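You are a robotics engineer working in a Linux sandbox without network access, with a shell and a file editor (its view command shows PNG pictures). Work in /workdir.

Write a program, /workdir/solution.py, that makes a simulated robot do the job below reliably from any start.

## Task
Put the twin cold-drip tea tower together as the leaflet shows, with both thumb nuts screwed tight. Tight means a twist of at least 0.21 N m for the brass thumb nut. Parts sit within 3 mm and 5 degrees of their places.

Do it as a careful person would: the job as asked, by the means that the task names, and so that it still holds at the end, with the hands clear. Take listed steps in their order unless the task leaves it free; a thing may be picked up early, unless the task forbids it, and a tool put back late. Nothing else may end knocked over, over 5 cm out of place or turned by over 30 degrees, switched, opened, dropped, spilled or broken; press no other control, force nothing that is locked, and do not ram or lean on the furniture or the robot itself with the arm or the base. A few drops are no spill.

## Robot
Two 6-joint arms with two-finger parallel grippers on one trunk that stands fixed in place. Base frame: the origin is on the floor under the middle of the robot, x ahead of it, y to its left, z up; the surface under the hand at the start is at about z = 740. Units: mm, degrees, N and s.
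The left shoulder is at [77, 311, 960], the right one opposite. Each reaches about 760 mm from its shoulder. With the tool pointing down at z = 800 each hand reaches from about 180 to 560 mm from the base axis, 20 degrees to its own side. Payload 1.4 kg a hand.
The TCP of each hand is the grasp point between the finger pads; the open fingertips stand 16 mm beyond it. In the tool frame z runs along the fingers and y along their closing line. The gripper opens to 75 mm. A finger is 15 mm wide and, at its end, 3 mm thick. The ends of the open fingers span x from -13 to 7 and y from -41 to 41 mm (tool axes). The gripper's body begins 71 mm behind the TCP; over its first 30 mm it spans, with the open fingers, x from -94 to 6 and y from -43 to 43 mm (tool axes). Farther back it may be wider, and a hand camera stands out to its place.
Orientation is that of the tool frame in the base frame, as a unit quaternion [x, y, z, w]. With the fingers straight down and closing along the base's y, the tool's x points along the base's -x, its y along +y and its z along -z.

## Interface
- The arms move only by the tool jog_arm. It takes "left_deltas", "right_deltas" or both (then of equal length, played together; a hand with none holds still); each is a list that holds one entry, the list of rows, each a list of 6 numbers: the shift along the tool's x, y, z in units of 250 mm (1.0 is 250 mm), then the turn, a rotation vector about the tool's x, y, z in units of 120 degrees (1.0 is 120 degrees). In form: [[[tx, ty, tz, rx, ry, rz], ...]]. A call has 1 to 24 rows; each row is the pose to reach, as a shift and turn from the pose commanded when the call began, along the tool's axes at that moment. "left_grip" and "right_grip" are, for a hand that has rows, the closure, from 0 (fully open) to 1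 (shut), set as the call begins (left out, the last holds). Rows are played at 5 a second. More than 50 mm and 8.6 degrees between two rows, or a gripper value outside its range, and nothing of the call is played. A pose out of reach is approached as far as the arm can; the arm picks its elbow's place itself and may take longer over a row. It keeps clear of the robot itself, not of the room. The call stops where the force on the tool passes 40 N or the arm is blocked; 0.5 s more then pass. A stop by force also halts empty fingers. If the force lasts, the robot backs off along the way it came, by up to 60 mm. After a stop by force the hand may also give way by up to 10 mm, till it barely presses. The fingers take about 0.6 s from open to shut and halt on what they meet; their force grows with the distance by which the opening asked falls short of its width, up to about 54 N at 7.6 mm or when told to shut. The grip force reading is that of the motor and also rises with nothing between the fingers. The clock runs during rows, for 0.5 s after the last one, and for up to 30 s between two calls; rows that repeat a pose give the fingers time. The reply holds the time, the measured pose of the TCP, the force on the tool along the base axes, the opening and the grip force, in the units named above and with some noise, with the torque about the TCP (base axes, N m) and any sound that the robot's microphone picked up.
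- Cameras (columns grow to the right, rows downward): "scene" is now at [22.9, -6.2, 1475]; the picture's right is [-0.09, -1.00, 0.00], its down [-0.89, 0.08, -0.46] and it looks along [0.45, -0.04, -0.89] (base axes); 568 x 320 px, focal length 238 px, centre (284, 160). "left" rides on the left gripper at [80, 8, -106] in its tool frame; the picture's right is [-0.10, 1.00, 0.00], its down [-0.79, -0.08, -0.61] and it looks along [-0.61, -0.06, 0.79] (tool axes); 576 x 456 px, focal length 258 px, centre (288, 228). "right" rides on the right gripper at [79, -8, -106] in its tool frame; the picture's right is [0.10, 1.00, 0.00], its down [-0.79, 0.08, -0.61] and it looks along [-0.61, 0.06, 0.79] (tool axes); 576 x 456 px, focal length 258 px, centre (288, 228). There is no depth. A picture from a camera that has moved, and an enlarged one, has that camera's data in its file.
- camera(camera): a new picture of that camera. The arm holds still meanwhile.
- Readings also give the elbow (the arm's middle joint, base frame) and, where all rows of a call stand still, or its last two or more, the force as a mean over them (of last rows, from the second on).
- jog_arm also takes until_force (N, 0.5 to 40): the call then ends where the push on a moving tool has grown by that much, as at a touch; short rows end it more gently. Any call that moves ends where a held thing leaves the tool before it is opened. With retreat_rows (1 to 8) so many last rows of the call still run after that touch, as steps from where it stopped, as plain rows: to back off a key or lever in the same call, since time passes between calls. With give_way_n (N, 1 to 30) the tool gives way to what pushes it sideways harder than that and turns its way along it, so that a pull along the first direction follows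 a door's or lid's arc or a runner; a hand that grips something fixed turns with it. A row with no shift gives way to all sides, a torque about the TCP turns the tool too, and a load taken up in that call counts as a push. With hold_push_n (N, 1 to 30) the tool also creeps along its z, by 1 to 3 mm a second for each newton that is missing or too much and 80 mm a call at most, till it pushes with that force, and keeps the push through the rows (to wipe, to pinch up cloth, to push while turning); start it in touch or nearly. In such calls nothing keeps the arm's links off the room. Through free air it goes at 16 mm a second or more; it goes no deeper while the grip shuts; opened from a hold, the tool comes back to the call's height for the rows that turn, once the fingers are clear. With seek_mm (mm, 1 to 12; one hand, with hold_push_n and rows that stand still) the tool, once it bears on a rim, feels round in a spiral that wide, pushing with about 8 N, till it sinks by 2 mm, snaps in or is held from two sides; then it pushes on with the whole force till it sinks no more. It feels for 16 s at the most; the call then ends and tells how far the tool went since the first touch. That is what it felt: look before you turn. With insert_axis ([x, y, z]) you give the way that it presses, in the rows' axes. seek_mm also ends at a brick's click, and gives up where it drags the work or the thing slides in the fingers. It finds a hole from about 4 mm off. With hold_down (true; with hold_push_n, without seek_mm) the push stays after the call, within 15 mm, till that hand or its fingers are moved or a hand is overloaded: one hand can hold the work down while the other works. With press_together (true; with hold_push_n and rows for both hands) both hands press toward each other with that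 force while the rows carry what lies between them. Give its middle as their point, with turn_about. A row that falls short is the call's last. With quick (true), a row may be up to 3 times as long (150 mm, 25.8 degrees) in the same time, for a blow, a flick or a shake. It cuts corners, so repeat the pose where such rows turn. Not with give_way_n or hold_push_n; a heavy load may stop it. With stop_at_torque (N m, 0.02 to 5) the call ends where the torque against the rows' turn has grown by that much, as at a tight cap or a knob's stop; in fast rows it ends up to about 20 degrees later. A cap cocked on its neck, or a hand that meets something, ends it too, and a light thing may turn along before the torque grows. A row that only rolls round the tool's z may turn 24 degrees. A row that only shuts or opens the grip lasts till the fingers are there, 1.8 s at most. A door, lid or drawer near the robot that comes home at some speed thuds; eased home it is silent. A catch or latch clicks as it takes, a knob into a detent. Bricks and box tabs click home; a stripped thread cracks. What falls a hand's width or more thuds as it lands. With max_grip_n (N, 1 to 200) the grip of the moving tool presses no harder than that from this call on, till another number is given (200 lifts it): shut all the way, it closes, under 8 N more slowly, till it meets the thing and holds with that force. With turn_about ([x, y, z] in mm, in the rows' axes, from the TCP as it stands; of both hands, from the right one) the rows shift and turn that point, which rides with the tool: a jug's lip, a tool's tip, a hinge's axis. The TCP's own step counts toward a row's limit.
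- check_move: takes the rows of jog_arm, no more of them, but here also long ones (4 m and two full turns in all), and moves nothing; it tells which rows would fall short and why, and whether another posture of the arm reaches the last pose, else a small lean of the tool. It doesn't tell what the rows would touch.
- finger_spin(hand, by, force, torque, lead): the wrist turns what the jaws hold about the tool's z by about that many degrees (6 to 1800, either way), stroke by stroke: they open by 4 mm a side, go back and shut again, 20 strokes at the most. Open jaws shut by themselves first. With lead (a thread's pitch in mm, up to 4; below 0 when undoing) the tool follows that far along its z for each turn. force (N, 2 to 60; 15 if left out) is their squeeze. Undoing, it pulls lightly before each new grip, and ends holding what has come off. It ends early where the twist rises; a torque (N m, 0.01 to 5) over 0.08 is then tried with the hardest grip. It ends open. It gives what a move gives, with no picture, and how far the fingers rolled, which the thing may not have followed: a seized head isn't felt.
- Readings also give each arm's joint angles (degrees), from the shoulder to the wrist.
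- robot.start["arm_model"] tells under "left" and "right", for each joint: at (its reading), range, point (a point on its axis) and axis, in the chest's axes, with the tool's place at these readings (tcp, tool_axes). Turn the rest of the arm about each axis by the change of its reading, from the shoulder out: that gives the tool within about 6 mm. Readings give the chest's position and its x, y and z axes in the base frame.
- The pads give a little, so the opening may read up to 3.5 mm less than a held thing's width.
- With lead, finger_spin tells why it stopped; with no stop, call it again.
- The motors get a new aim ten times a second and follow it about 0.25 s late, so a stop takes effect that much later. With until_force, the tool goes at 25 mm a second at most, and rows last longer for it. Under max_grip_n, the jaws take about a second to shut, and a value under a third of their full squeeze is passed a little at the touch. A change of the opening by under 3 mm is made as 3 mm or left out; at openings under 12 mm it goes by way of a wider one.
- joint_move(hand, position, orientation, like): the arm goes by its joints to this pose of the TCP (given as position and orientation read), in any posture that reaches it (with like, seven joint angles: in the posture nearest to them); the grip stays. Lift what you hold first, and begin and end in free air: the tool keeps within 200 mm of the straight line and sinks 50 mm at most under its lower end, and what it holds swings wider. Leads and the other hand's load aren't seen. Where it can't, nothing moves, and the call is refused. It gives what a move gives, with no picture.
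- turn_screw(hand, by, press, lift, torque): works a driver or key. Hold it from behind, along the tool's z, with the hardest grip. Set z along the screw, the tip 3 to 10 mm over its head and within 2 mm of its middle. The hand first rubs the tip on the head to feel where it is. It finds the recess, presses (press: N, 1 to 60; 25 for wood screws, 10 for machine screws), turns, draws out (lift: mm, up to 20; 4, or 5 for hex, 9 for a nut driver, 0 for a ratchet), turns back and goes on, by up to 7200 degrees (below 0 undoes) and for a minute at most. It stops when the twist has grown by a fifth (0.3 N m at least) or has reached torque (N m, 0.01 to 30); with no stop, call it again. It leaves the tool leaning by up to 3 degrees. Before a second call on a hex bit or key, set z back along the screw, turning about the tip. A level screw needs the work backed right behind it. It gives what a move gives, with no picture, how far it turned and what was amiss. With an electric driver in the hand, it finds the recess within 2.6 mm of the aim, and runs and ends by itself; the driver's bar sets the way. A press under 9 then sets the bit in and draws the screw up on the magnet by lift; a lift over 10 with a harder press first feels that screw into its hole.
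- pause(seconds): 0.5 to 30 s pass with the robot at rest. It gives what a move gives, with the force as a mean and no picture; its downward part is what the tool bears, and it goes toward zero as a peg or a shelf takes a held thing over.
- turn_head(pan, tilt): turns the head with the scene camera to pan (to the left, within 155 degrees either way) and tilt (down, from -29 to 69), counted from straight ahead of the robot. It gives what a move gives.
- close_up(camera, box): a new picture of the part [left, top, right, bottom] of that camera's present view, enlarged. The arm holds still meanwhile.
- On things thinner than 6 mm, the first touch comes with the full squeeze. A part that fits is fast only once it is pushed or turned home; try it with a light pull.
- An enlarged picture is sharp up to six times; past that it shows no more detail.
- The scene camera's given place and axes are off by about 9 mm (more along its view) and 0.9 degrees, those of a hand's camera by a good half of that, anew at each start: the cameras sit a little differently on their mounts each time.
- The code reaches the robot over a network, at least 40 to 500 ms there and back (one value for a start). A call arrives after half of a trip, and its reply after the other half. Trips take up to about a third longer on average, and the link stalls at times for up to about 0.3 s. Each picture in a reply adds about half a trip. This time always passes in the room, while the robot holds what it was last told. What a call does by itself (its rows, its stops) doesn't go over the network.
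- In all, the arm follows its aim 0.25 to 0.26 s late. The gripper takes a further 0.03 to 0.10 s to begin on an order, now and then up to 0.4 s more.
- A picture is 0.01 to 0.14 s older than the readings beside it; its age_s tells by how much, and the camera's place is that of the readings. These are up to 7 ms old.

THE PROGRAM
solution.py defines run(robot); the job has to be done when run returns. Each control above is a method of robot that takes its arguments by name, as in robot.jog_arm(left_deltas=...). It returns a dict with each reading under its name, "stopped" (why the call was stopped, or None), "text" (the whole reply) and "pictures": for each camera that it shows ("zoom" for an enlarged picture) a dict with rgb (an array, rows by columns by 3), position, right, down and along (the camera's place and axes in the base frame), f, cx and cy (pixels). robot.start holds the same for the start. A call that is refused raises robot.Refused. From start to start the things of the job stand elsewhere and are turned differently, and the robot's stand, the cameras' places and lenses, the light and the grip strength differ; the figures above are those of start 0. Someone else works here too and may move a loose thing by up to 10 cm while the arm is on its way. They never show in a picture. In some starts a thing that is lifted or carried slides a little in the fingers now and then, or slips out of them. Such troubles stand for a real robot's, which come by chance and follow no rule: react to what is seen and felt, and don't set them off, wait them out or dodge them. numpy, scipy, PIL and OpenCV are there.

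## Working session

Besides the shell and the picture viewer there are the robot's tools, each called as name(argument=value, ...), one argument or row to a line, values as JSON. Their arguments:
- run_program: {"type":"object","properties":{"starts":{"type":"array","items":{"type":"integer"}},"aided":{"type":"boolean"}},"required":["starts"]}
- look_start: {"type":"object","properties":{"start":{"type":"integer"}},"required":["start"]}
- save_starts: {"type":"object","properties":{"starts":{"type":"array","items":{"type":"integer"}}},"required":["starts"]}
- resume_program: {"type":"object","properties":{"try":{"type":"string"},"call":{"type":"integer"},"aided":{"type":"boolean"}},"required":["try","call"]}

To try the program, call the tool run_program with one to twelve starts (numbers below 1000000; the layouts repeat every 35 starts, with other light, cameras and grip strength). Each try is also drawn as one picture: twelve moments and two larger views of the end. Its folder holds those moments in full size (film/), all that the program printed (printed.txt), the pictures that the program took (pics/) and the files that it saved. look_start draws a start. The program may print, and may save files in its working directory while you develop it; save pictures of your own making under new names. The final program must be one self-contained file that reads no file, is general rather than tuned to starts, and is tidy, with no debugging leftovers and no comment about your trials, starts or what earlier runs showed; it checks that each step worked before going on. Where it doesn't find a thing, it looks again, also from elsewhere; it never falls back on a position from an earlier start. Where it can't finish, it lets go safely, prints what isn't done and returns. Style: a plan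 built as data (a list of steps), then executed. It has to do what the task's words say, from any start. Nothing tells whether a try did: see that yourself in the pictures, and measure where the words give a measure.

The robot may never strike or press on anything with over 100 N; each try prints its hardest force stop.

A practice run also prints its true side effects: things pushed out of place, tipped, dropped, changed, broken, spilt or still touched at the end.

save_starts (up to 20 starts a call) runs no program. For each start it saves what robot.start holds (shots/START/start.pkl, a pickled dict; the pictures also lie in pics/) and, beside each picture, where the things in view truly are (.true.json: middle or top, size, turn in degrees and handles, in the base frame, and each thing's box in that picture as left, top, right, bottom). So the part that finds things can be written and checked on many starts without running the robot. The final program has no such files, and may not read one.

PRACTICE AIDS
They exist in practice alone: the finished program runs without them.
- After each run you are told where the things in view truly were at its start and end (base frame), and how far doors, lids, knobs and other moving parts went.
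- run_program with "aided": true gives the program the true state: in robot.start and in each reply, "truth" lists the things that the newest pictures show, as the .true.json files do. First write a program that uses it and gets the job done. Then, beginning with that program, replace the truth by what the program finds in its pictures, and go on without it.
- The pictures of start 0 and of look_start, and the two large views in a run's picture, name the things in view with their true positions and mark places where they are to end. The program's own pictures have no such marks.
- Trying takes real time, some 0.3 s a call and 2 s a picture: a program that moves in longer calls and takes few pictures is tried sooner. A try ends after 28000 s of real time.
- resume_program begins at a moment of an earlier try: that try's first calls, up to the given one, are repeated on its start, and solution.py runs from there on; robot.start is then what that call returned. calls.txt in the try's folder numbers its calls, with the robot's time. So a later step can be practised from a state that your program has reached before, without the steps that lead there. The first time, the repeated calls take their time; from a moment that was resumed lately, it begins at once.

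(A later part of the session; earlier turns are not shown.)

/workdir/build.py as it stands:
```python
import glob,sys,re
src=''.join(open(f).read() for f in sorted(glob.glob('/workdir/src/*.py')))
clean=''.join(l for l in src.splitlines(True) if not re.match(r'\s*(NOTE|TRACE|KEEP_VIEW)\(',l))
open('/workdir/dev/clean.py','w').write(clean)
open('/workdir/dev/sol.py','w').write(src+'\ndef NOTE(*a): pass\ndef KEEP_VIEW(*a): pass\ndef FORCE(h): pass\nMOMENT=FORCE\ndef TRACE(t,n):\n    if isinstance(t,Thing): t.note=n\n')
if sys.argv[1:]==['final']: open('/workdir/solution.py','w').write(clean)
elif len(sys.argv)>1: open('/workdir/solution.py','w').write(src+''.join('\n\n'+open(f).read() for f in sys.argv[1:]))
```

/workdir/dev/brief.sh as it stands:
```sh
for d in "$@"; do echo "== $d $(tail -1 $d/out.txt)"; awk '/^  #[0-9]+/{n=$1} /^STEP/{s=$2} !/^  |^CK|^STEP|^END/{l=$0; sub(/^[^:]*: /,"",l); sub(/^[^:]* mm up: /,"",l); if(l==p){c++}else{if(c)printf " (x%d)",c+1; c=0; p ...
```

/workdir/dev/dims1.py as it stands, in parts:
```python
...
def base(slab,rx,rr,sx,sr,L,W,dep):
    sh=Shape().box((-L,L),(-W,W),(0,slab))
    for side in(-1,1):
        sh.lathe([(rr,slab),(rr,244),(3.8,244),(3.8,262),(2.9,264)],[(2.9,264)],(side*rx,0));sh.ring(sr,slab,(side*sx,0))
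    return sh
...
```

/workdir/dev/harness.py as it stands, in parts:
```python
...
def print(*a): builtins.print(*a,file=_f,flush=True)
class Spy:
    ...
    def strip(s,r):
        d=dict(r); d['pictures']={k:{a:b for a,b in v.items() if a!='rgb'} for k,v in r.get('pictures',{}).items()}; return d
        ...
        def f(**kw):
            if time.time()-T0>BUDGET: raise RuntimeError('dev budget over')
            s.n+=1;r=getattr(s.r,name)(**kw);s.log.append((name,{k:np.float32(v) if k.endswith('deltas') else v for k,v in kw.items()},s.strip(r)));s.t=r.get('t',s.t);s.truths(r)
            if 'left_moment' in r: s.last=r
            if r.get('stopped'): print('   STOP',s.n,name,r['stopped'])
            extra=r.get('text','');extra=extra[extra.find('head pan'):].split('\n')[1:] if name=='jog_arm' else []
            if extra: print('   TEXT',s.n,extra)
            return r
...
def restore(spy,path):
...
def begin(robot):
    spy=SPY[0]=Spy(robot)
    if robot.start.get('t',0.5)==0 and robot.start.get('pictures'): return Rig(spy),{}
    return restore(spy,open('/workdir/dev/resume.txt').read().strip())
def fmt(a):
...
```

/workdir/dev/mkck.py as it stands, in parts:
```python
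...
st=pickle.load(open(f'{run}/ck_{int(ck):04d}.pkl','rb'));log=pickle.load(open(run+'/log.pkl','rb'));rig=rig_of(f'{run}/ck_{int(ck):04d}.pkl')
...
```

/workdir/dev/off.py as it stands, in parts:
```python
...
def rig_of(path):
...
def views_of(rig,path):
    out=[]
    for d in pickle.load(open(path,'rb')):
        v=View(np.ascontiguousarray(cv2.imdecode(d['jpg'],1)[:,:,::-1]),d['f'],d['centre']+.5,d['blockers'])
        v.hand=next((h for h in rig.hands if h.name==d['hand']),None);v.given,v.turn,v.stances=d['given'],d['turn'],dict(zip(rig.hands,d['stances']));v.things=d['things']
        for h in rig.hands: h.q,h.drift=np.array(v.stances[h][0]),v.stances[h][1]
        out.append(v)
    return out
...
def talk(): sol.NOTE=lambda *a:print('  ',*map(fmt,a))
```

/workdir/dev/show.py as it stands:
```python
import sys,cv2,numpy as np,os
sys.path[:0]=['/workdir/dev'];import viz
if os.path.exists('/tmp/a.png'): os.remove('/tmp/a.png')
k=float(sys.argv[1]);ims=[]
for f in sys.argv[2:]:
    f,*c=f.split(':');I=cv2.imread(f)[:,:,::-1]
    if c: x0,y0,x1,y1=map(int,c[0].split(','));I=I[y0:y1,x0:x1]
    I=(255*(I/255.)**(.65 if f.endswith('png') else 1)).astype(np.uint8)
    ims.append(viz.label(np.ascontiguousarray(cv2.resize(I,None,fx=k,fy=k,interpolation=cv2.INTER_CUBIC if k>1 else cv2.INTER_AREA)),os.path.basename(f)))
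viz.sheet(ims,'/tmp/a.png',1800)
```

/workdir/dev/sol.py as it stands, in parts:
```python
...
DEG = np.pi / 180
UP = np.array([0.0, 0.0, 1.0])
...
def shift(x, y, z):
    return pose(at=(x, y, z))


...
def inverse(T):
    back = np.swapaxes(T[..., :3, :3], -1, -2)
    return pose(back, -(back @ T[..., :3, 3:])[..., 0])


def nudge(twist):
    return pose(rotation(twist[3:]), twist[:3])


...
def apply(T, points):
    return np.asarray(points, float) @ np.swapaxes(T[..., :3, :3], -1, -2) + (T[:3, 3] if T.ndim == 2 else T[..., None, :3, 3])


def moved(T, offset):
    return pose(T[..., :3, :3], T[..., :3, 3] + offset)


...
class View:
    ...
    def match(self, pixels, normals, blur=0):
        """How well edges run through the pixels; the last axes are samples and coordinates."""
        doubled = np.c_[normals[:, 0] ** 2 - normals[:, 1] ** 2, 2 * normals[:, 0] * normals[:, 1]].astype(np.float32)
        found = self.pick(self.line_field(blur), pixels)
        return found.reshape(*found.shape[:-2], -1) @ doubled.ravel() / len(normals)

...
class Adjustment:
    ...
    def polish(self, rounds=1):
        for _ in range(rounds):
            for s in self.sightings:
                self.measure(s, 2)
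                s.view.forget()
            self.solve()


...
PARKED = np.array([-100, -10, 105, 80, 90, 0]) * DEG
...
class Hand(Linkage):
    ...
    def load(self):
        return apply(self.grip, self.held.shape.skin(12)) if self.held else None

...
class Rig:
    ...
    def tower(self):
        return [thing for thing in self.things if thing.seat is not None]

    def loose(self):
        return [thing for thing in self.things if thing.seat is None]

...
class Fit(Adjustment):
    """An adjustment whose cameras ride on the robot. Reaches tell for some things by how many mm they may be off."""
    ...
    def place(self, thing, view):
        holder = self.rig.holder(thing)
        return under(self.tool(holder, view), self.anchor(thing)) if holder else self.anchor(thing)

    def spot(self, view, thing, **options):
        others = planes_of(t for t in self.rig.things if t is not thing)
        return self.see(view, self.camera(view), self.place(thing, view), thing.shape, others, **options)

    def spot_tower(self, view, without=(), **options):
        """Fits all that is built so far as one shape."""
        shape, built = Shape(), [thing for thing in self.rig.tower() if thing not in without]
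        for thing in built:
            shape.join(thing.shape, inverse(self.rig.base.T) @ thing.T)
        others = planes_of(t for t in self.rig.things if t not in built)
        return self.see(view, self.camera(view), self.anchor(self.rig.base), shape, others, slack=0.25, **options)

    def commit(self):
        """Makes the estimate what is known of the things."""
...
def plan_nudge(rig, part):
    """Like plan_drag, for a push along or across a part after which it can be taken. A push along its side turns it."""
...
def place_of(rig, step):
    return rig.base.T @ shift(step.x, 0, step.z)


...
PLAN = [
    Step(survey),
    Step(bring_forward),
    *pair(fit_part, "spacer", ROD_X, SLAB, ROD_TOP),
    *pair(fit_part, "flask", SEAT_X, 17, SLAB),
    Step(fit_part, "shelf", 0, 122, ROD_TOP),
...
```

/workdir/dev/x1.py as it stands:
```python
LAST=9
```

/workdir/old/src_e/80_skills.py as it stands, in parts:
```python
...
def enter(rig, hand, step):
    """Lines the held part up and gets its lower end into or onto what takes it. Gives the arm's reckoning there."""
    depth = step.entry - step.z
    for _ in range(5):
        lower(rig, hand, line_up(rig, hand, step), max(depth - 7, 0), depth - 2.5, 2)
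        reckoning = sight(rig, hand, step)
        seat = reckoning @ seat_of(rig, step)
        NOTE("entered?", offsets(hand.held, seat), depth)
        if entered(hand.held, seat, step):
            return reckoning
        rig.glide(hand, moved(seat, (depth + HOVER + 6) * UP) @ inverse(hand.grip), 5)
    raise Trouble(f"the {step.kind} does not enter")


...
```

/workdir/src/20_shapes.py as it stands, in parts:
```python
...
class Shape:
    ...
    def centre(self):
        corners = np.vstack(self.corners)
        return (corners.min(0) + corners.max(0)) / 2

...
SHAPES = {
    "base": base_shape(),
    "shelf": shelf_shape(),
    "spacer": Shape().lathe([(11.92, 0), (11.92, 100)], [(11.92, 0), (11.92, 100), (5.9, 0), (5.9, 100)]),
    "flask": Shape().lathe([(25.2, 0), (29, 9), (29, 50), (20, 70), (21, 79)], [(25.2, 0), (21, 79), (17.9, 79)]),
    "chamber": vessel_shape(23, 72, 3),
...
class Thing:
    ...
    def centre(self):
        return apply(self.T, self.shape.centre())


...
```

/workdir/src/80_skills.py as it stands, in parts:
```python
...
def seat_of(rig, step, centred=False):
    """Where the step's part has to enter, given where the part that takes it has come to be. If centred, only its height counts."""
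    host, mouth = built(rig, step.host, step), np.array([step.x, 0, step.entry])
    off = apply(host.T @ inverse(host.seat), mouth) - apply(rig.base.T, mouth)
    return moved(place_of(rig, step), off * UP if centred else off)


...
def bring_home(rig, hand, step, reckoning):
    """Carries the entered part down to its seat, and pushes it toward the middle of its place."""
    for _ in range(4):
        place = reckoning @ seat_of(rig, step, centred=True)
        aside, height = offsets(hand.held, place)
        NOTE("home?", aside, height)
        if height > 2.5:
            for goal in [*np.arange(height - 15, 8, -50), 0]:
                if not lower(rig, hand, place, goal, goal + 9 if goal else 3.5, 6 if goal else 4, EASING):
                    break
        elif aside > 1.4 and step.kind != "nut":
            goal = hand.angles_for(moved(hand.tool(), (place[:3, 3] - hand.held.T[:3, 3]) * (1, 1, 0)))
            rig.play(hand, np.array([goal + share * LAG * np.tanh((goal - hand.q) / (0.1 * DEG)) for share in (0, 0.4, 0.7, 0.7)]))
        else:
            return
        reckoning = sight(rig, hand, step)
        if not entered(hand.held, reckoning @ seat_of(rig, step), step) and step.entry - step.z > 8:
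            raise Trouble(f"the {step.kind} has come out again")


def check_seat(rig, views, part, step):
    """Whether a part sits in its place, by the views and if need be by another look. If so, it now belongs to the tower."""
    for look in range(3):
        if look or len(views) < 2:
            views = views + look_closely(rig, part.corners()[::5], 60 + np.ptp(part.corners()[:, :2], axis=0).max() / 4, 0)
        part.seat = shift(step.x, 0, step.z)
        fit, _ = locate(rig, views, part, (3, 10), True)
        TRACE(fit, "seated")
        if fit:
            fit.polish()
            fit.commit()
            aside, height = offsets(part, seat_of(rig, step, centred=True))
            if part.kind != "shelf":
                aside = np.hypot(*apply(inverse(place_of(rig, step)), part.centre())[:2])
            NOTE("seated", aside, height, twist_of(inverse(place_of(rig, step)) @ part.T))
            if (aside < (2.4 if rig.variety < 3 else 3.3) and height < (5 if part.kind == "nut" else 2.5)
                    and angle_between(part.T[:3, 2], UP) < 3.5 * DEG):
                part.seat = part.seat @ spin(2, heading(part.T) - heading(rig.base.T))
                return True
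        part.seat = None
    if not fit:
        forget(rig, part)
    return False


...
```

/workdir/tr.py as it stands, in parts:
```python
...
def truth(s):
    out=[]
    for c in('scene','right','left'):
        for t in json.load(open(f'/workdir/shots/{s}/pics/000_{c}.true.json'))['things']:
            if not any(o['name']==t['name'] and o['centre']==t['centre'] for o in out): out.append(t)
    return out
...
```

```bash
cd /workdir; cat > dev/acc.py <<'E'
import sys,re,numpy as np,glob,pickle
np.set_printoptions(precision=2,suppress=True,linewidth=170)
Z={'flask':796,'chamber':890,'filter':913,'tank':1012,'lid':1060,'needle':1040}
rows={k:[] for k in Z}
for run in sorted(sys.argv[1:]):
    L=[]
    for l in open(run+'/truth.txt'):
        m=re.match(r'#(\d+) (.*) \[(.*)\] (\S+) (\S+)',l)
        if m: L.append((int(m[1]),m[2].split()[-1],np.array(eval(m[3])),float(m[4]) if m[4]!='None' else 0))
    B=[e for e in L if e[1]=='base']
    if not B: continue
    def rel(kind,x,n):
        b=[e for e in B if e[0]<=n][-1];a=np.radians(b[3]);R=np.array([[np.cos(a),np.sin(a)],[-np.sin(a),np.cos(a)]])
        if R[0,0]>0: R=-R
        c=[(e[0],R@(e[2][:2]-b[2][:2])-(x,0),e[2][2]-Z[kind]) for e in L if e[1]==kind and e[0]<=n]
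        c=[e for e in c if np.hypot(*e[1])<12 and abs(e[2])<3]
        return c[-1][1] if c else None
    kind=None
    for l in open(run+'/out.txt'):
        m=re.match(r'STEP (\d+) fit part: (\w+) at (-?\d+)',l)
        if m: kind,x,home,est,tries=m[2],int(m[3]),[],None,0
        m=re.match(r'\s+#(\d+) home\? (\S+) (\S+)',l)
        if m: home.append(float(m[2]))
        m=re.match(r'\s+#(\d+) seated ([\d.]+) (\S+) \[(.*)\]',l)
        if m: est=(int(m[1]),float(m[2]),np.array(m[4].split(),float));tries+=1
        if l.startswith('CK done') and kind in Z and est:
            t,e=rel(kind,x,est[0]),rel(kind,x,9999)
            if t is not None: rows[kind].append((run[5:],x,home[-1] if home else -1,est[1],est[2],t,e,tries))
            kind=None
for k,R in rows.items():
    d=np.array([r[4][:2]-r[5] for r in R]);t=np.array([r[5] for r in R]);e=np.array([r[6] for r in R]);h=np.array([r[2] for r in R]);a=np.array([r[3] for r in R])
    print(k,len(R),'est-true mean',d.mean(0),'sd',d.std(0),'| true mean',t.mean(0),'sd',t.std(0),'| later change sd',(e-t).std(0),'| home rms %.2f seated rms %.2f'%(np.sqrt((h**2).mean()),np.sqrt((a**2).mean())))
    for r in R:
        if np.hypot(*r[6])>2.45: print('    ',r[0],r[1],'home %.1f seated %.1f'%r[2:4],r[4][:5],'true',r[5],'end',r[6],r[7])
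E
python3 dev/acc.py runs/03[3-9]*
```

```text
flask 116 est-true mean [-0.18  0.05] sd [0.67 0.74] | true mean [ 0.12 -0.12] sd [0.9  0.97] | later change sd [0.46 0.54] | home rms 1.21 seated rms 1.04
     039_start396 -45 home 6.2 seated 1.1 [ 0.59  0.42  1.05 -0.54  0.2 ] true [1.01 1.3 ] end [1.06 2.3 ] 1
chamber 108 est-true mean [-0.02 -0.04] sd [0.63 0.66] | true mean [0.15 0.05] sd [0.8 0.8] | later change sd [0.67 0.63] | home rms 1.04 seated rms 0.89
filter 105 est-true mean [-0.07  0.06] sd [0.57 0.79] | true mean [0.31 0.03] sd [0.85 1.12] | later change sd [0.5  0.86] | home rms 1.12 seated rms 1.10
     033_start179 -45 home 1.6 seated 1.8 [ 0.73 -1.53  0.12  0.12  0.18] true [ 1.14 -2.44] end [ 1.14 -2.44] 1
     034_start208 45 home 0.9 seated 1.0 [ 0.14  0.86  1.29 -0.22  0.11] true [0.4  0.47] end [-0.35  2.58] 1
     034_start233 -45 home 0.6 seated 0.3 [ 0.53 -0.33  0.18 -0.2  -0.49] true [ 0.73 -0.34] end [ 1.06 -2.55] 1
     034_start233 45 home 0.8 seated 1.3 [-0.68 -0.87  0.44  0.18 -0.36] true [-1.04 -0.61] end [-0.71 -2.83] 1
     039_start352 45 home 1.6 seated 1.6 [-0.79  1.01 -0.06 -0.36 -0.34] true [-1.77  1.74] end [-1.77  1.74] 1
     039_start396 -45 home 0.7 seated 1.8 [ 0.77  1.59  1.41 -0.05  0.06] true [1.01 1.3 ] end [1.11 3.3 ] 1
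tank 50 est-true mean [-0.03  0.03] sd [0.48 0.74] | true mean [0.24 0.18] sd [0.77 0.8 ] | later change sd [0.68 0.78] | home rms 1.20 seated rms 0.92
     037_start314 -45 home 1.1 seated 1.2 [ 0.84  0.39  0.55 -0.23  0.3 ] true [1.9  0.75] end [1.85 1.74] 1
lid 47 est-true mean [-0.14 -0.16] sd [0.72 0.83] | true mean [0.57 0.54] sd [0.91 1.17] | later change sd [1.21 1.12] | home rms 1.41 seated rms 1.37
     033_start176 45 home 0.9 seated 0.6 [ 0.56  0.19 -0.04  0.04 -0.27] true [ 1.15 -1.33] end [ 0.47 -2.57] 1
     033_start207 -45 home 1.3 seated 0.1 [0.11 0.11 0.34 0.41 0.08] true [1.03 1.54] end [1.06 2.53] 1
     035_start276 -45 home 1.9 seated 1.6 [ 0.2   1.69  0.28  0.49 -0.13] true [0.02 1.79] end [0.04 2.79] 1
needle 48 est-true mean [-0.01 -0.08] sd [0.89 1.02] | true mean [0.05 0.34] sd [0.93 1.21] | later change sd [0. 0.] | home rms 1.28 seated rms 1.25
     033_start207 -45 home 0.5 seated 0.6 [-0.28  0.6   0.4   0.03  0.1 ] true [1.06 2.53] end [1.06 2.53] 1
     037_start314 45 home 0.9 seated 1.7 [-0.15  1.64  0.83 -0.08 -0.05] true [-1.06  2.3 ] end [-1.06  2.3 ] 1
     039_start356 45 home 1.1 seated 2.1 [1.54 1.43 2.57 0.07 0.06] true [1.79 2.61] end [1.79 2.61] 1
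     039_start396 -45 home 1.3 seated 2.0 [-0.75 -1.03  2.75  0.28 -0.95] true [-2.2  -2.53] end [-2.2  -2.53] 1
```

```bash
cd /workdir; for r in 034_start233 039_start396 034_start208; do echo == $r; grep "^STEP\|^CK" runs/$r/out.txt | awk '/^STEP/{s=$2} /^CK/{printf "%s:%s ", s,$4}'; echo; grep "filter\|base\|chamber" runs/$r/truth.txt | awk '{n=substr($1,2)+0; if (n>380) print}' | grep -v " 7[0-9][0-9]\] [-0-9]* [1-9]" | cut -c1-60 | tail -32 | paste - - ; done
```

```text
== 034_start233
0:[#67 1:[#67 2:[#112 3:[#151 4:[#184 5:[#214 6:[#270 7:[#305 8:[#338 9:[#376 10:[#410 11:[#445 12:[#477 13:[#556 14:[#593 15:[#626 16:[#696 17:[#753 18:[#807 19:[#859 20:[#954 21:[#995 22:[#1039 23:[#1080 
#384 steel filter [387.0, -486.0, 774.0] 141.0 0	#385 steel filter [384.0, -486.0, 808.0] 141.0 1
#387 steel filter [424.0, 25.0, 998.0] -109.0 8	#388 steel filter [402.0, 49.0, 980.0] -96.0 1
#391 steel filter [399.0, 50.0, 960.0] -96.0 1	#392 steel filter [401.0, 50.0, 966.0] -96.0 1
#393 steel filter [401.0, 50.0, 964.0] -96.0 1	#394 steel filter [400.0, 50.0, 965.0] -96.0 1
#395 steel filter [402.0, 50.0, 965.0] -96.0 1	#399 steel filter [401.0, 52.0, 953.0] -96.0 1
#402 steel filter [402.0, 52.0, 939.0] -96.0 1	#403 amber leaf chamber [402.0, 52.0, 890.0] -36.0 0
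#403 steel filter [402.0, 53.0, 913.0] -96.0 1	#406 steel filter [402.0, 52.0, 913.0] -96.0 1
#407 steel filter [403.0, 52.0, 913.0] -96.0 0	#428 slate tower base [445.0, 65.0, 872.0] -162.0 0
#435 amber leaf chamber [486.0, 79.0, 890.0] -89.0 0	#507 steel filter [487.0, 79.0, 913.0] -11.0 0
#530 amber leaf chamber [402.0, 52.0, 890.0] -36.0 0	#536 steel filter [403.0, 52.0, 913.0] -96.0 0
#547 steel filter [403.0, 53.0, 913.0] -96.0 0	#649 steel filter [487.0, 80.0, 913.0] -11.0 0
#650 slate tower base [445.0, 65.0, 872.0] -162.0 0	#663 steel filter [402.0, 53.0, 913.0] -96.0 0
#685 amber leaf chamber [486.0, 80.0, 890.0] -89.0 0	#685 steel filter [402.0, 54.0, 913.0] -96.0 0
#690 steel filter [486.0, 81.0, 913.0] -11.0 0	#1012 amber leaf chamber [402.0, 52.0, 890.0] -36.0 0
#1027 slate tower base [445.0, 65.0, 872.0] -162.0 0	#1028 amber leaf chamber [486.0, 80.0, 890.0] -89.0 0
#1028 steel filter [402.0, 54.0, 913.0] -96.0 0	#1029 steel filter [486.0, 81.0, 913.0] -12.0 0
== 039_start396
0:[#61 1:[#82 2:[#121 3:[#159 4:[#207 5:[#246 6:[#314 7:[#346 8:[#388 9:[#442 10:[#486 11:[#539 12:[#570 13:[#614 14:[#663 15:[#708 16:[#772 17:[#832 18:[#884 19:[#917 20:[#950 21:[#979 22:[#1027 23:[#1077 
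#433 steel filter [474.0, -62.0, 918.0] -71.0 1	#434 steel filter [473.0, -61.0, 914.0] -71.0 0
#436 steel filter [473.0, -62.0, 914.0] -71.0 0	#438 steel filter [472.0, -61.0, 913.0] -71.0 0
#439 steel filter [473.0, -61.0, 913.0] -71.0 0	#452 steel filter [357.0, -370.0, 811.0] -171.0 0
#454 steel filter [446.0, 12.0, 1011.0] -79.0 1	#455 steel filter [466.0, 29.0, 980.0] -78.0 1
#458 steel filter [467.0, 28.0, 961.0] -78.0 1	#459 steel filter [468.0, 27.0, 963.0] -78.0 0
#460 steel filter [469.0, 27.0, 965.0] -78.0 0	#461 steel filter [469.0, 28.0, 965.0] -78.0 0
#464 steel filter [468.0, 29.0, 953.0] -78.0 0	#467 steel filter [470.0, 30.0, 941.0] -78.0 1
#468 steel filter [470.0, 30.0, 918.0] -78.0 1	#469 steel filter [470.0, 30.0, 913.0] -78.0 0
#517 amber leaf chamber [473.0, -61.0, 890.0] -129.0 0	#517 amber leaf chamber [469.0, 29.0, 890.0] -93.0 0
#537 slate tower base [472.0, -17.0, 872.0] 93.0 0	#580 steel filter [473.0, -61.0, 913.0] -71.0 0
#596 steel filter [470.0, 30.0, 913.0] -78.0 0	#655 steel filter [472.0, -61.0, 913.0] -71.0 0
#694 amber leaf chamber [472.0, -61.0, 890.0] -130.0 0	#696 amber leaf chamber [473.0, -61.0, 890.0] -130.0 0
#753 amber leaf chamber [469.0, 29.0, 890.0] -94.0 0	#811 steel filter [469.0, 30.0, 913.0] -78.0 0
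#811 steel filter [471.0, -61.0, 913.0] -71.0 0	#865 slate tower base [472.0, -17.0, 872.0] 93.0 0
#1016 amber leaf chamber [473.0, -61.0, 890.0] -130.0 0	#1016 amber leaf chamber [469.0, 29.0, 890.0] -94.0 0
#1017 steel filter [469.0, 30.0, 913.0] -78.0 0	#1017 steel filter [471.0, -61.0, 913.0] -71.0 0
== 034_start208
0:[#65 1:[#65 2:[#106 3:[#149 4:[#179 5:[#217 6:[#276 7:[#307 8:[#336 9:[#366 10:[#404 11:[#448 12:[#483 13:[#537 14:[#595 15:[#634 16:[#691 17:[#746 18:[#787 19:[#817 20:[#863 21:[#891 22:[#927 23:[#971 
#381 steel filter [317.0, -22.0, 962.0] 59.0 1	#384 steel filter [317.0, -22.0, 967.0] 59.0 1
#385 steel filter [318.0, -21.0, 962.0] 59.0 1	#386 steel filter [316.0, -21.0, 962.0] 59.0 1
#387 steel filter [317.0, -22.0, 963.0] 59.0 1	#388 steel filter [317.0, -21.0, 964.0] 59.0 1
#391 steel filter [316.0, -21.0, 954.0] 59.0 1	#394 steel filter [316.0, -20.0, 941.0] 59.0 0
#395 steel filter [317.0, -19.0, 916.0] 59.0 0	#396 steel filter [316.0, -20.0, 914.0] 59.0 0
#401 steel filter [316.0, -20.0, 913.0] 59.0 0	#430 amber leaf chamber [406.0, -8.0, 890.0] -28.0 0
#434 slate tower base [361.0, -14.0, 872.0] -173.0 0	#460 amber leaf chamber [317.0, -20.0, 890.0] 170.0 0
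#474 steel filter [407.0, -6.0, 913.0] 133.0 0	#510 steel filter [316.0, -20.0, 913.0] 59.0 0
#587 slate tower base [361.0, -13.0, 872.0] -173.0 0	#587 amber leaf chamber [406.0, -7.0, 890.0] -28.0 0
#587 steel filter [317.0, -20.0, 913.0] 59.0 0	#724 steel filter [317.0, -21.0, 913.0] 59.0 0
#740 steel filter [407.0, -7.0, 913.0] 133.0 0	#810 amber leaf chamber [317.0, -20.0, 890.0] 170.0 0
```

```bash
cd /workdir; cat > dev/t_acc.py <<'E'
from off import *
import re
Z={'flask':796,'chamber':890,'filter':913,'tank':1012,'lid':1060,'needle':1040}
LOOSE=set(Z)
def estimate(ck,pk,step,variant):
    rig=rig_of(ck);views=views_of(rig,pk);place=place_of(rig,step)
    part=min((t for t in rig.tower() if t.kind==step.kind),key=lambda t:np.linalg.norm(t.T[:3,3]-place[:3,3]))
    fit=Fit(rig,{part:3})
    without={part}
    if variant>=1: without|={t for t in rig.tower() if t.kind in LOOSE}
    if variant>=2:
        for t in rig.tower():
            if t.kind in('spacer','shelf','nut') and variant==2: t.T=moved(rig.base.T@t.seat,(t.T[2,3]-(rig.base.T@t.seat)[2,3])*UP)
    for v in views: fit.spot_tower(v,without,least=.4)
    if variant==3:
        for t in without-{part}:
            if np.linalg.norm(t.centre()-part.centre())<110:
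                for v in views: fit.spot(v,t,least=.4)
    for v in views: fit.spot(v,part,least=.42)
    fit.polish();fit.commit()
    return apply(inverse(place_of(rig,step)),part.centre())[:2]
out=[]
for run in sys.argv[1:]:
    L=[]
    for l in open(run+'/truth.txt'):
        m=re.match(r'#(\d+) (.*) \[(.*)\] (\S+) (\S+)',l)
        if m: L.append((int(m[1]),m[2].split()[-1],np.array(eval(m[3])),float(m[4]) if m[4]!='None' else 0))
    log=pickle.load(open(run+'/log.pkl','rb'))
    for l in open(run+'/out.txt'):
        m=re.match(r'CK done (\d+) \[#(\d+)',l)
        if not m or PLAN[int(m[1])].kind not in ('filter','lid','needle','tank'): continue
        step,n=PLAN[int(m[1])],int(m[2]);pk=run+'/v/%04d_seated.pkl'%n
        if not os.path.exists(pk) or n>=len(log): continue
        T=log[n][2].get('truth') or []
        bs=[t for k in range(n,0,-1) for t in (log[k][2].get('truth') or []) if t['name'].endswith('base')][:1]
        if not bs: continue
        b=bs[0];rig=rig_of(run+'/ck_%04d.pkl'%n);R=rig.base.T[:2,:2].T
        c=[R@(np.array(t['centre'][:2])-b['centre'][:2])-(step.x,0) for t in T if t['name'].endswith(step.kind) and abs(t['centre'][2]-Z[step.kind])<3]
        c=[e for e in c if np.hypot(*e)<12]
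        if not c: continue
        out.append((run,step.kind,c[0],[estimate(run+'/ck_%04d.pkl'%n,pk,step,k) for k in range(4)]))
pickle.dump(out,open('/tmp/acc_%d.pkl'%os.getpid(),'wb'))
E
cd dev; export OPENBLAS_NUM_THREADS=1; rm -f /tmp/acc_*.pkl; time (python3 t_acc.py ../runs/03[45]_* & python3 t_acc.py ../runs/03[79]_* ; wait); cat > t_acc2.py <<'E'
import pickle,glob,numpy as np
np.set_printoptions(precision=2,suppress=True,linewidth=170)
O=[o for f in glob.glob('/tmp/acc_*.pkl') for o in pickle.load(open(f,'rb'))]
for k in('filter','tank','lid','needle'):
    t=np.array([o[2] for o in O if o[1]==k]);E=np.array([o[3] for o in O if o[1]==k])
    print(k,len(t),'true rms',np.sqrt((t**2).mean(0)),*['| V%d %s'%(v,np.sqrt(((E[:,v]-t)**2).mean(0))) for v in range(E.shape[1])])
E
python3 t_acc2.py
```

```text
filter 87 true rms [0.93 1.05] | V0 [0.49 0.69] | V1 [0.49 0.66] | V2 [0.48 0.6 ] | V3 [0.49 0.68]
tank 45 true rms [0.78 0.78] | V0 [0.47 0.63] | V1 [0.44 0.66] | V2 [0.47 0.6 ] | V3 [0.46 0.67]
lid 41 true rms [1.01 1.34] | V0 [0.65 0.74] | V1 [0.63 0.74] | V2 [0.67 0.73] | V3 [0.66 0.73]
needle 40 true rms [0.95 1.32] | V0 [0.75 0.79] | V1 [0.74 0.69] | V2 [0.74 0.68] | V3 [0.7 0.7]
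real	9m24.522s
user	17m5.773s
sys	0m13.744s
```

```bash
cd /workdir; python3 - <<'E'
import sys;sys.path[:0]=['dev'];from ed import sub
sub('80_skills.py','''    for _ in range(4):
        place = reckoning @ seat_of(rig, step, centred=True)''','''    for _ in range(5):
        place = reckoning @ seat_of(rig, step, centred=True)''','elif aside > 1.4 and step.kind','elif aside > 1.15 and step.kind',
'''            if (aside < (2.4 if rig.variety < 3 else 3.3) and height''','''            if (aside < np.interp(rig.variety, (1.5, 3, 5), (1.9, 2.3, 3.2)) and height''')
E
python3 build.py; for k in spacer flask shelf chamber filter nut tank lid needle; do echo -n "$k: "; awk -v k=$k '/^STEP/{on=($5==k && $3=="fit")} on&&/ seated [0-9]/{v=$3} /^CK done/&&on{print v}' runs/03[4579]_*/out.txt | sort -n | awk '{a[NR]=$1; if($1>1.9)c++} END{print NR, "median",a[int(NR/2)], "p90",a[int(NR*.9)], "max",a[NR], "over1.9:",c+0}'; done; grep -h -A12 "^STEP 2[0-3]" /dev/null; awk '/^STEP/{on=($2>=20)} on&&/home\?/{printf "%s/%s ",$3,$4} on&&/ seated [0-9]/{printf "[%s] ",$3} /^CK done/&&on{print ""}' runs/039_*/out.txt | head -44
```

```text
spacer: 182 median 0.48 p90 0.91 max 2.32 over1.9: 1
flask: 96 median 0.98 p90 1.44 max 1.74 over1.9: 0
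shelf: 87 median 0.77 p90 1.06 max 1.49 over1.9: 0
chamber: 89 median 0.77 p90 1.31 max 2.09 over1.9: 1
filter: 87 median 0.87 p90 1.74 max 2.26 over1.9: 3
nut: 83 median 0.15 p90 0.23 max 0.40 over1.9: 0
tank: 82 median 0.68 p90 1.36 max 2.04 over1.9: 1
lid: 82 median 1.24 p90 1.98 max 2.26 over1.9: 11
needle: 82 median 1.25 p90 2.01 max 2.39 over1.9: 16
1.96/2.52 3.04/2.60 1.80/2.76 2.08/2.69 [1.23] 
0.16/0.88 [0.58] 
0.79/73.53 1.94/0.25 2.75/-0.46 2.76/-0.98 [1.00] 
3.26/69.56 4.83/-0.22 3.52/-1.15 2.93/-1.11 [1.14] 
1.94/0.82 2.38/-0.12 1.96/0.21 1.67/0.25 [1.85] 
1.68/0.66 1.48/0.58 1.18/0.72 [1.95] 
4.34/69.97 2.29/-0.46 1.68/0.93 1.32/0.93 [1.39] 
4.03/71.91 2.85/1.95 2.75/1.83 2.15/1.64 [1.96] 
2.21/2.56 2.21/1.82 2.10/1.79 1.63/1.74 [0.85] 
0.70/2.40 [1.20] 
0.58/72.67 1.24/0.42 [1.06] 
1.77/71.88 2.04/-0.59 1.12/-1.20 [2.10] 
2.48/3.52 2.99/3.52 2.17/2.01 1.18/1.00 [1.09] 
1.47/0.37 2.07/0.18 1.61/0.74 1.49/0.75 [1.98] 
3.19/70.21 2.57/1.92 1.89/1.66 1.87/1.39 [1.55] 
3.25/69.89 1.83/-0.34 1.61/-0.46 1.56/-0.08 [1.92] 
0.88/2.83 1.62/2.20 1.66/2.08 1.47/2.38 [0.98] 
0.58/1.06 [1.65] 
1.01/69.09 1.40/1.40 2.40/0.44 2.77/-0.11 [2.01] 
2.41/69.41 1.93/2.12 2.81/1.70 1.59/0.64 [2.79] [2.79] [2.96] [2.84] [3.13] [3.21] 3.10/0.42 2.71/0.08 1.04/-0.32 [1.03] 
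0.77/4.36 0.45/1.63 [1.24] 
2.35/-0.19 0.53/0.26 [2.52] [2.58] [2.56] [2.58] [2.53] [2.58] 2.14/0.31 0.92/-0.39 [3.49] [2.26] 
2.12/70.95 2.40/2.04 2.91/0.74 2.00/0.38 [1.37] 
0.83/69.45 0.83/0.95 [1.34] 
0.61/4.21 1.40/0.75 1.71/0.88 1.24/1.06 [1.15] 
1.44/1.65 1.39/1.07 [0.73] 
1.90/70.00 2.14/2.07 2.50/0.85 0.93/0.62 [0.28] 
1.61/70.07 2.23/0.35 1.69/-0.69 0.80/-1.17 [2.42] [2.54] [2.62] [2.42] [2.51] [2.52] 2.97/-0.40 0.96/-0.53 [0.90] 
0.13/3.23 0.48/2.81 1.63/0.86 1.85/0.69 [2.06] 
3.29/1.96 3.36/0.20 3.27/0.49 3.33/0.61 [2.68] [2.63] [2.64] [2.65] [2.95] [2.98] 3.61/-0.59 3.71/-0.82 2.97/-1.51 2.95/-1.27 [2.78] [2.79] [2.69] [2.17] 
2.64/70.93 1.97/0.30 1.17/-0.18 [0.72] 
1.23/70.57 0.51/0.43 [0.57] 
1.94/3.10 1.55/3.34 1.76/3.07 2.24/2.95 [1.03] 
0.54/1.01 [1.37] 
1.50/69.93 1.23/2.11 [1.44] 
1.60/71.82 1.54/1.91 1.11/0.55 [1.63] 
0.81/1.15 [1.71] 
0.78/0.63 [1.78] 
1.34/67.58 [1.99] 
3.65/71.34 3.01/0.28 2.19/0.06 1.25/-0.37 [0.86] 
```

```bash
cd /workdir/dev; cat > t_acc3.py <<'E'
from off import *
import re
R={}
for run in sys.argv[1:]:
    for l in open(run+'/out.txt'):
        m=re.match(r'STEP (\d+)',l)
        if m: step=PLAN[int(m[1])];homes=[]
        m=re.match(r'\s+#(\d+) home\? (\S+) (\S+)',l)
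        if m: homes.append(int(m[1]))
        m=re.match(r'\s+#(\d+) seated ([\d.]+) (\S+) \[(.*)\]',l)
        if m and homes and step.kind in('needle','lid','filter','tank'):
            seq=[]
            for n in homes:
                p=run+'/v/%04d_sight.pkl'%n
                if not os.path.exists(p): continue
                th=pickle.load(open(p,'rb'))[0]['things'];B=next(T for k,T,_ in th if k=='base')@shift(step.x,0,step.z)
                T=min((inverse(B)@T for k,T,_ in th if k==step.kind),key=lambda T:np.linalg.norm(T[:3,3]))
                seq.append(T)
            tw=np.array(m[4].split(),float);F=nudge(tw*[1,1,1,DEG,DEG,DEG]);homes=[]
            if seq: R.setdefault(step.kind,[]).append((seq,apply(F,SHAPES[step.kind].centre())[:2],run))
for k,rows in R.items():
    print(k,len(rows),'final rms',np.sqrt(np.mean([r[1]**2 for r in rows],0)),'tilt rms',np.degrees(np.sqrt(np.mean([r[0][-1][:2,2]**2 for r in rows],0))))
    for z in (0,20,45,77,90):
        a=np.array([apply(r[0][-1],(0,0,z))[:2] for r in rows]);f=np.array([r[1] for r in rows])
        print('   z',z,'rms',np.sqrt((a**2).mean(0)),'diff rms',np.sqrt(((a-f)**2).mean(0)),'corr',[round(np.corrcoef(a[:,j],f[:,j])[0,1],2) for j in(0,1)])
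E
export OPENBLAS_NUM_THREADS=1; python3 t_acc3.py ../runs/03[4579]_*
```

```text
filter 89 final rms [0.78 0.79] tilt rms [0.39 0.48]
   z 0 rms [0.81 0.81] diff rms [0.51 0.6 ] corr [np.float64(0.77), np.float64(0.71)]
   z 20 rms [0.79 0.79] diff rms [0.47 0.56] corr [np.float64(0.8), np.float64(0.75)]
   z 45 rms [0.81 0.81] diff rms [0.48 0.57] corr [np.float64(0.8), np.float64(0.75)]
   z 77 rms [0.88 0.91] diff rms [0.56 0.68] corr [np.float64(0.75), np.float64(0.68)]
   z 90 rms [0.93 0.97] diff rms [0.62 0.75] corr [np.float64(0.72), np.float64(0.65)]
tank 82 final rms [0.81 0.62] tilt rms [0.45 0.46]
   z 0 rms [0.85 0.82] diff rms [0.86 0.85] corr [np.float64(0.45), np.float64(0.34)]
   z 20 rms [0.81 0.78] diff rms [0.82 0.8 ] corr [np.float64(0.47), np.float64(0.37)]
   z 45 rms [0.8  0.78] diff rms [0.81 0.78] corr [np.float64(0.47), np.float64(0.39)]
   z 77 rms [0.86 0.84] diff rms [0.87 0.83] corr [np.float64(0.44), np.float64(0.38)]
   z 90 rms [0.91 0.89] diff rms [0.91 0.87] corr [np.float64(0.41), np.float64(0.37)]
lid 86 final rms [1.06 1.1 ] tilt rms [0.59 0.62]
   z 0 rms [1.19 0.86] diff rms [1.35 1.36] corr [np.float64(0.28), np.float64(0.06)]
   z 20 rms [1.13 0.77] diff rms [1.21 1.23] corr [np.float64(0.39), np.float64(0.18)]
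   z 45 rms [1.11 0.73] diff rms [1.07 1.09] corr [np.float64(0.51), np.float64(0.34)]
   z 77 rms [1.17 0.82] diff rms [0.96 1.01] corr [np.float64(0.62), np.float64(0.48)]
   z 90 rms [1.22 0.89] diff rms [0.95 1.01] corr [np.float64(0.65), np.float64(0.51)]
needle 85 final rms [1.06 0.99] tilt rms [0.31 0.44]
   z 0 rms [1.24 1.09] diff rms [1.33 1.29] corr [np.float64(0.36), np.float64(0.22)]
   z 20 rms [1.22 1.07] diff rms [1.32 1.23] corr [np.float64(0.36), np.float64(0.28)]
   z 45 rms [1.21 1.08] diff rms [1.31 1.19] corr [np.float64(0.36), np.float64(0.34)]
   z 77 rms [1.21 1.14] diff rms [1.31 1.18] corr [np.float64(0.36), np.float64(0.4)]
   z 90 rms [1.22 1.18] diff rms [1.32 1.18] corr [np.float64(0.35), np.float64(0.42)]
```

```bash
cd /workdir; python3 - <<'E'
import sys;sys.path[:0]=['dev'];from ed import sub
sub('80_skills.py','''    for _ in range(5):
        place = reckoning @ seat_of(rig, step, centred=True)''','''    for _ in range(4):
        place = reckoning @ seat_of(rig, step, centred=True)''','elif aside > 1.15 and step.kind','elif aside > 1.4 and step.kind')
s=open('dev/harness.py').read()
s=s.replace("return restore(spy,open('/workdir/dev/resume.txt').read().strip())","return restore(spy,min(open('/workdir/dev/resume.txt').read().split(),key=lambda p:abs(pickle.load(open(p,'rb'))['t']-robot.start['t'])))")
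open('dev/harness.py','w').write(s)
E
cat dev/mkck.py; cat dev/t_nudge.py; cat build.py
```

```text
# mkck.py RUN CK CALL [kind VIEWPKL]: a checkpoint at a later call with empty hands; the loose part of the kind is posed as in the view
from off import *
run,ck,n=sys.argv[1],sys.argv[2],int(sys.argv[3])
st=pickle.load(open(f'{run}/ck_{int(ck):04d}.pkl','rb'));log=pickle.load(open(run+'/log.pkl','rb'));rig=rig_of(f'{run}/ck_{int(ck):04d}.pkl')
r=[e[2] for e in log[:n+1] if 'left_position' in e[2]][-1]
for h,d in zip(rig.hands,st['hands']):
    h.note(r);d.update(q=h.q,aim=h.q,bias=np.zeros(6),width=h.width,in_step=False,held=None);print(h.name,h.q/DEG,h.width)
if len(sys.argv)>4:
    kind=sys.argv[4];T=[T for k,T,a in views_of(rig,f'{run}/v/{sys.argv[5]}.pkl')[0].things if k==kind and a][0]
    d=min([d for d in st['things'] if d['kind']==kind and d['seat'] is None],key=lambda d:np.linalg.norm(d['T'][:3,3]-T[:3,3]));d['T']=T;st['lost']|={kind}
st['n']=n;pickle.dump(st,open(f'{run}/ck_{n:04d}.pkl','wb'));open('/workdir/dev/resume.txt','w').write(os.path.abspath(f'{run}/ck_{n:04d}.pkl'))
from off import *
run='/workdir/runs/035_start256'
rig=rig_of(run+'/ck_0410.pkl');talk()
v=views_of(rig,run+'/v/0471_confirm.pkl')[0]
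for h in rig.hands: h.q=h.aim=PARKED
ch=[t for t in rig.loose() if t.kind=='chamber'][0]
ch.T=[T for k,T,a in v.things if k=='chamber' and a][0]
print(ch.centre(),ch.T[:3,2])
rig.variety=3
t0=time.time();r=plan_nudge(rig,ch);print(r[0].name,r[1],r[2:4],time.time()-t0)
import glob,sys,re
src=''.join(open(f).read() for f in sorted(glob.glob('/workdir/src/*.py')))
clean=''.join(l for l in src.splitlines(True) if not re.match(r'\s*(NOTE|TRACE|KEEP_VIEW)\(',l))
open('/workdir/dev/clean.py','w').write(clean)
open('/workdir/dev/sol.py','w').write(src+'\ndef NOTE(*a): pass\ndef KEEP_VIEW(*a): pass\ndef FORCE(h): pass\nMOMENT=FORCE\ndef TRACE(t,n):\n    if isinstance(t,Thing): t.note=n\n')
if sys.argv[1:]==['final']: open('/workdir/solution.py','w').write(clean)
elif len(sys.argv)>1: open('/workdir/solution.py','w').write(src+''.join('\n\n'+open(f).read() for f in sys.argv[1:]))
```

```bash
cd /workdir; export OPENBLAS_NUM_THREADS=1; python3 build.py; cd dev; python3 mkck.py ../runs/039_start361 603 615; python3 - <<'E'
from off import *
p='/workdir/runs/039_start361/ck_0615.pkl';st=pickle.load(open(p,'rb'))
st['things']=[d for d in st['things'] if not(d['kind']=='nut' and d['seat'] is None)];st['lost']|={'nut'};st['leads']=[('nut',np.array([574.7,155.7,760]))]
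print(st['base'],[d['kind'] for d in st['things']][st['base']],st['t'],st['extra']);pickle.dump(st,open(p,'wb'))
rig=rig_of('/workdir/runs/039_start354/ck_0657.pkl');talk();sh=[t for t in rig.loose() if t.kind=='shelf'][0];rig.variety=3
for h in rig.hands: h.q=h.aim=PARKED
r=plan_nudge(rig,sh);print(r[0].name,r[1],r[2:4],r[4]@sh.T)
E
cd ..; echo /workdir/runs/039_start361/ck_0615.pkl /workdir/runs/039_start354/ck_0657.pkl > dev/resume.txt; echo 'LAST=16' > dev/x1.py;  python3 build.py dev/harness.py dev/x1.py
```

```text
left [  9.07  12.47 119.45 -45.23  61.9  -25.83] 0.0
right [-100.21  -10.1   104.64   80.24   90.01   -0.22] 25.7
0 base 1037.9 {'step': 15}
   nudge [34.39 -6.51 -0] 0 88.92 True
   nudge [-34.39 6.51 0] 0 0.00 False
   nudge [-88.43 16.75 0] 0 668.82 True
   nudge [6.51 34.39 -0] 0 267.44 True
   nudge [-6.51 -34.39 0] 0 158.88 True
   nudge [-16.75 -88.43 0] 0 141.15 True
   nudge [-27.92 -147.38 0] 0 265.99 True
   nudge [6.51 34.39 -0] 0.79 271.51 True
left [[ -0.85   0.47  -0.22 310.36]
 [  0.51   0.85  -0.13 272.03]
 [  0.13  -0.22  -0.97 768.78]
 [  0.     0.     0.     1.  ]] (array([0.22, 0.13, 0.97]), array([ 8.  , 42.25, -0.  ])) [[ -0.56  -0.83   0.   247.53]
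 [  0.83  -0.56  -0.   414.37]
 [ -0.     0.     1.   740.  ]
 [  0.     0.     0.     1.  ]]
```

resume_program(
  try="039_start361",
  call=615,
  aided=true,
)

```text
start 361: the program ran to its end; ended at 1294 s after 143 calls; force stops 0; side effects: none; picture: runs/040_start361/film.png
truly, at the start (base frame, mm): slate tower base middle [472.0, -17.0, 872.0], turned 93.0 degrees; walnut shelf middle [336.0, 320.0, 758.0], turned -94.0 degrees; walnut shelf middle [425.0, 314.0, 758.0], turned -94.0 degrees; bamboo spacer middle [510.0, 358.0, 798.0], turned -92.0 degrees; bamboo spacer middle [505.0, 238.0, 798.0], turned -92.0 degrees; glass flask middle [595.0, -150.0, 779.0], turned 27.0 degrees; amber leaf chamber middle [451.0, -410.0, 776.0], turned 167.0 degrees; steel filter middle [359.0, -369.0, 774.0], turned -171.0 degrees; blue water tank middle [617.0, 42.0, 786.0], turned -75.0 degrees; walnut lid middle [337.0, -469.0, 749.0], turned -88.0 degrees; bamboo spacer middle [508.0, 298.0, 798.0], turned -92.0 degrees; bamboo spacer middle [503.0, 178.0, 798.0], turned -92.0 degrees; glass flask middle [469.0, -304.0, 779.0], turned 23.0 degrees; amber leaf chamber middle [653.0, -497.0, 776.0], turned -156.0 degrees; steel filter middle [310.0, -233.0, 774.0], turned -118.0 degrees; blue water tank middle [744.0, -342.0, 786.0], turned 68.0 degrees
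truly, at the end (base frame, mm): slate tower base middle [472.0, -17.0, 872.0], turned 93.0 degrees; walnut shelf middle [472.0, -17.0, 980.0], turned 93.0 degrees; walnut shelf middle [472.0, -17.0, 868.0], turned -87.0 degrees; bamboo spacer middle [467.0, 95.0, 924.0], turned -147.0 degrees; bamboo spacer middle [467.0, 95.0, 812.0], turned -118.0 degrees; glass flask middle [469.0, 28.0, 796.0], turned 15.0 degrees; amber leaf chamber middle [473.0, -62.0, 890.0], turned -130.0 degrees; steel filter middle [471.0, 28.0, 913.0], turned -78.0 degrees; blue water tank middle [352.0, -96.0, 786.0], turned -59.0 degrees; walnut lid middle [337.0, -469.0, 749.0], turned -88.0 degrees; drip needle middle [565.0, 236.0, 790.0], turned -93.0 degrees; bamboo spacer middle [477.0, -128.0, 924.0], turned -162.0 degrees; bamboo spacer middle [477.0, -128.0, 812.0], turned -132.0 degrees; glass flask middle [474.0, -62.0, 796.0], turned 69.0 degrees; amber leaf chamber middle [470.0, 28.0, 890.0], turned -93.0 degrees; steel filter middle [474.0, -62.0, 913.0], turned -85.0 degrees
```

resume_program(
  try="039_start354",
  call=657,
  aided=true,
)

```text
start 354: the program ran to its end; ended at 1621 s after 188 calls; force stops 0; side effects: none; picture: runs/041_start354/film.png
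truly, at the start (base frame, mm): slate tower base middle [460.0, 27.0, 872.0], turned 75.0 degrees; walnut shelf middle [200.0, 314.0, 758.0], turned -84.0 degrees; walnut shelf middle [337.0, 415.0, 752.0], turned 85.0 degrees; bamboo spacer middle [438.0, 415.0, 798.0], turned -84.0 degrees; bamboo spacer middle [451.0, 296.0, 798.0], turned -84.0 degrees; glass flask middle [302.0, 83.0, 779.0], turned -74.0 degrees; amber leaf chamber middle [213.0, -219.0, 776.0], turned -74.0 degrees; steel filter middle [230.0, -323.0, 774.0], turned -66.0 degrees; blue water tank middle [323.0, -350.0, 786.0], turned -118.0 degrees; drip needle middle [511.0, 302.0, 790.0], turned -84.0 degrees; bamboo spacer middle [444.0, 355.0, 798.0], turned -84.0 degrees; bamboo spacer middle [458.0, 236.0, 798.0], turned -84.0 degrees; glass flask middle [207.0, -46.0, 779.0], turned 163.0 degrees; amber leaf chamber middle [606.0, -370.0, 776.0], turned 124.0 degrees; steel filter middle [328.0, -180.0, 774.0], turned -148.0 degrees; blue water tank middle [314.0, -45.0, 786.0], turned -35.0 degrees
truly, at the end (base frame, mm): slate tower base middle [460.0, 27.0, 872.0], turned 75.0 degrees; walnut shelf middle [460.0, 28.0, 868.0], turned -105.0 degrees; walnut shelf middle [460.0, 28.0, 980.0], turned -105.0 degrees; bamboo spacer middle [431.0, -81.0, 924.0], turned -165.0 degrees; bamboo spacer middle [489.0, 135.0, 812.0], turned -119.0 degrees; glass flask middle [470.0, 71.0, 796.0], turned 17.0 degrees; amber leaf chamber middle [447.0, -15.0, 890.0], turned 62.0 degrees; steel filter middle [448.0, -15.0, 913.0], turned 40.0 degrees; blue water tank middle [323.0, -350.0, 786.0], turned -118.0 degrees; walnut lid middle [284.0, -554.0, 749.0], turned 162.0 degrees; drip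 needle middle [511.0, 302.0, 790.0], turned -84.0 degrees; bamboo spacer middle [489.0, 135.0, 924.0], turned -134.0 degrees; bamboo spacer middle [431.0, -81.0, 812.0], turned -134.0 degrees; glass flask middle [448.0, -17.0, 796.0], turned -62.0 degrees; amber leaf chamber middle [471.0, 71.0, 890.0], turned -147.0 degrees; steel filter middle [470.0, 71.0, 913.0], turned -104.0 degrees
```

```bash
cd /workdir; bash dev/brief.sh runs/04[01]_*; grep -h "found\|lead\|searching\|grasp\|confirm " runs/04[01]_*/out.txt | cut -c1-170 | head -50
```

```text
== runs/040_start361 END [#758 t1294 real925 cpu58 214MB]
  s15  no nut is to be found
  s15 #633 no hand can take the nut to its place (x3)
  s15 #667 no hand can take the nut or shift it
  s15 #683 the nut is not where it was
  s15 #699 no hand can take the nut to its place (x2)
  s15 #720 no hand can take the nut or shift it
  s15 #735 no hand can take the nut to its place (x2)
  s15 #756 the nut has moved
  s15 #756 GAVE UP
== runs/041_start354 END [#845 t1620 real1231 cpu30 233MB]
  s15 #842 FINISHED
fit part: nut at 112 mm along, 254 mm up: no nut is to be found
  #626 lead nut [606.95 -154.28 754.7] 89.93 [0.99 0 14] 0.63
  #626 lead nut [606.95 -154.28 754.7] 90.07 [0.99 0 14] 0.63
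  #626 lead nut [593 133 754.7] 90.00 [0.73 0 12] 0.35
  #626 searching {'nut': 1} [574.7 155.7 775]
  #628 found nut [528.84 161.14 762.19] 97.16 [0.67 0.95 40] 1.59
  #633 confirm nu:0.46/104 | nu:0.37/44
  #640 lead nut [606.94 -154.28 754.7] 89.82 [0.99 0 14] 0.63
  #640 lead nut [606.94 -154.28 754.7] 90.18 [0.99 0 14] 0.63
  #640 searching {'nut': 1} [606.94 -154.28 769.7]
  #642 found nut [490.74 -112.69 889.16] 89.82 [0.96 0 33] 1.42
  #648 confirm nu:0.61/48 | nu:0.00/0
  #660 confirm nu:0.65/46 | nu:0.83/21
  #673 lead nut [606.94 -154.28 754.7] 89.82 [0.99 0 14] 0.63
  #673 lead nut [593 133 754.7] 90.00 [0.73 0 12] 0.35
  #673 searching {'nut': 1} [464.4 -65.54 902.89]
  #676 found nut [472.83 62.68 886.82] 89.32 [0.91 0.28 27] 1.50
  #691 lead nut [606.75 -154.26 754.66] 90.09 [0.99 0 14] 0.62
  #691 lead nut [606.75 -154.26 754.66] 89.91 [0.99 0 14] 0.62
  #691 searching {'nut': 1} [472.83 62.68 901.82]
  #693 found nut [464.94 -88.91 889.13] 89.62 [0.76 0.94 35] 1.58
  #699 confirm nu:0.52/90 | nu:0.29/22
  #712 confirm nu:0.60/89 | nu:0.68/35
  #726 lead nut [606.94 -154.29 754.7] 90.13 [0.99 0 14] 0.63
  #726 lead nut [606.94 -154.29 754.7] 89.87 [0.99 0 14] 0.63
  #726 lead nut [593 133 754.7] 90.00 [0.73 0 12] 0.35
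  #726 searching {'nut': 1} [461.29 -67.92 905.16]
  #729 found nut [494.84 -109.97 889.05] 89.36 [0.9 0.37 29] 1.56
  #735 confirm nu:0.46/55 | nu:0.29/34
  #746 confirm nu:0.42/36 | nu:0.00/0
  #756 confirm nu:0.55/18 | nu:0.12/48
  #657 grasp left -1.33 6.77 [311.32 413.24 749.89] [14 56 6] 0.00 [-121 0 20] [270 -125 740]
  #661 confirm sh:0.93/143 | sh:0.92/192
  #665 at grasp [0.71 -0.29 -0.6 -0.15 -0.03 0.07]
  #678 grasp right 17.55 8.09 [271.72 -127.09 740] [14 56 6] 52.00 [-4.73 0 17.69] [454.39 27.89 974]
  #684 confirm sh:0.94/166 | sh:0.83/133
  #688 at grasp [0.95 1.75 -0.19 -0.47 0.05 0.41]
  #742 grasp left 25.84 10.82 [493.93 422.66 820] [13.5 30 6] 80.00 [-2.95 -5.12 14.54] [482.48 136.32 993.5]
  #747 confirm nu:0.93/143 | nu:0.94/55
  #751 at grasp [-0.7 1.43 -1.02 -0.16 0.06 -0.04]
  #791 grasp left 25.74 10.82 [500.36 363.01 820] [13.5 30 6] 80.00 [-2.95 -5.12 14.54] [426.08 -80.42 993.5]
  #794 confirm nu:0.93/156 | nu:0.90/52
  #800 at grasp [1.37 -0.98 0.29 0.09 0.2 -0.29]
```

```bash
cd /workdir; R=runs/040_start361; python3 dev/show.py 1 $R/v/0628_search.jpg $R/v/0633_confirm.jpg $R/v/0642_search.jpg  $R/v/0676_search.jpg $R/v/0693_search.jpg
```

```text
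(no output)
```

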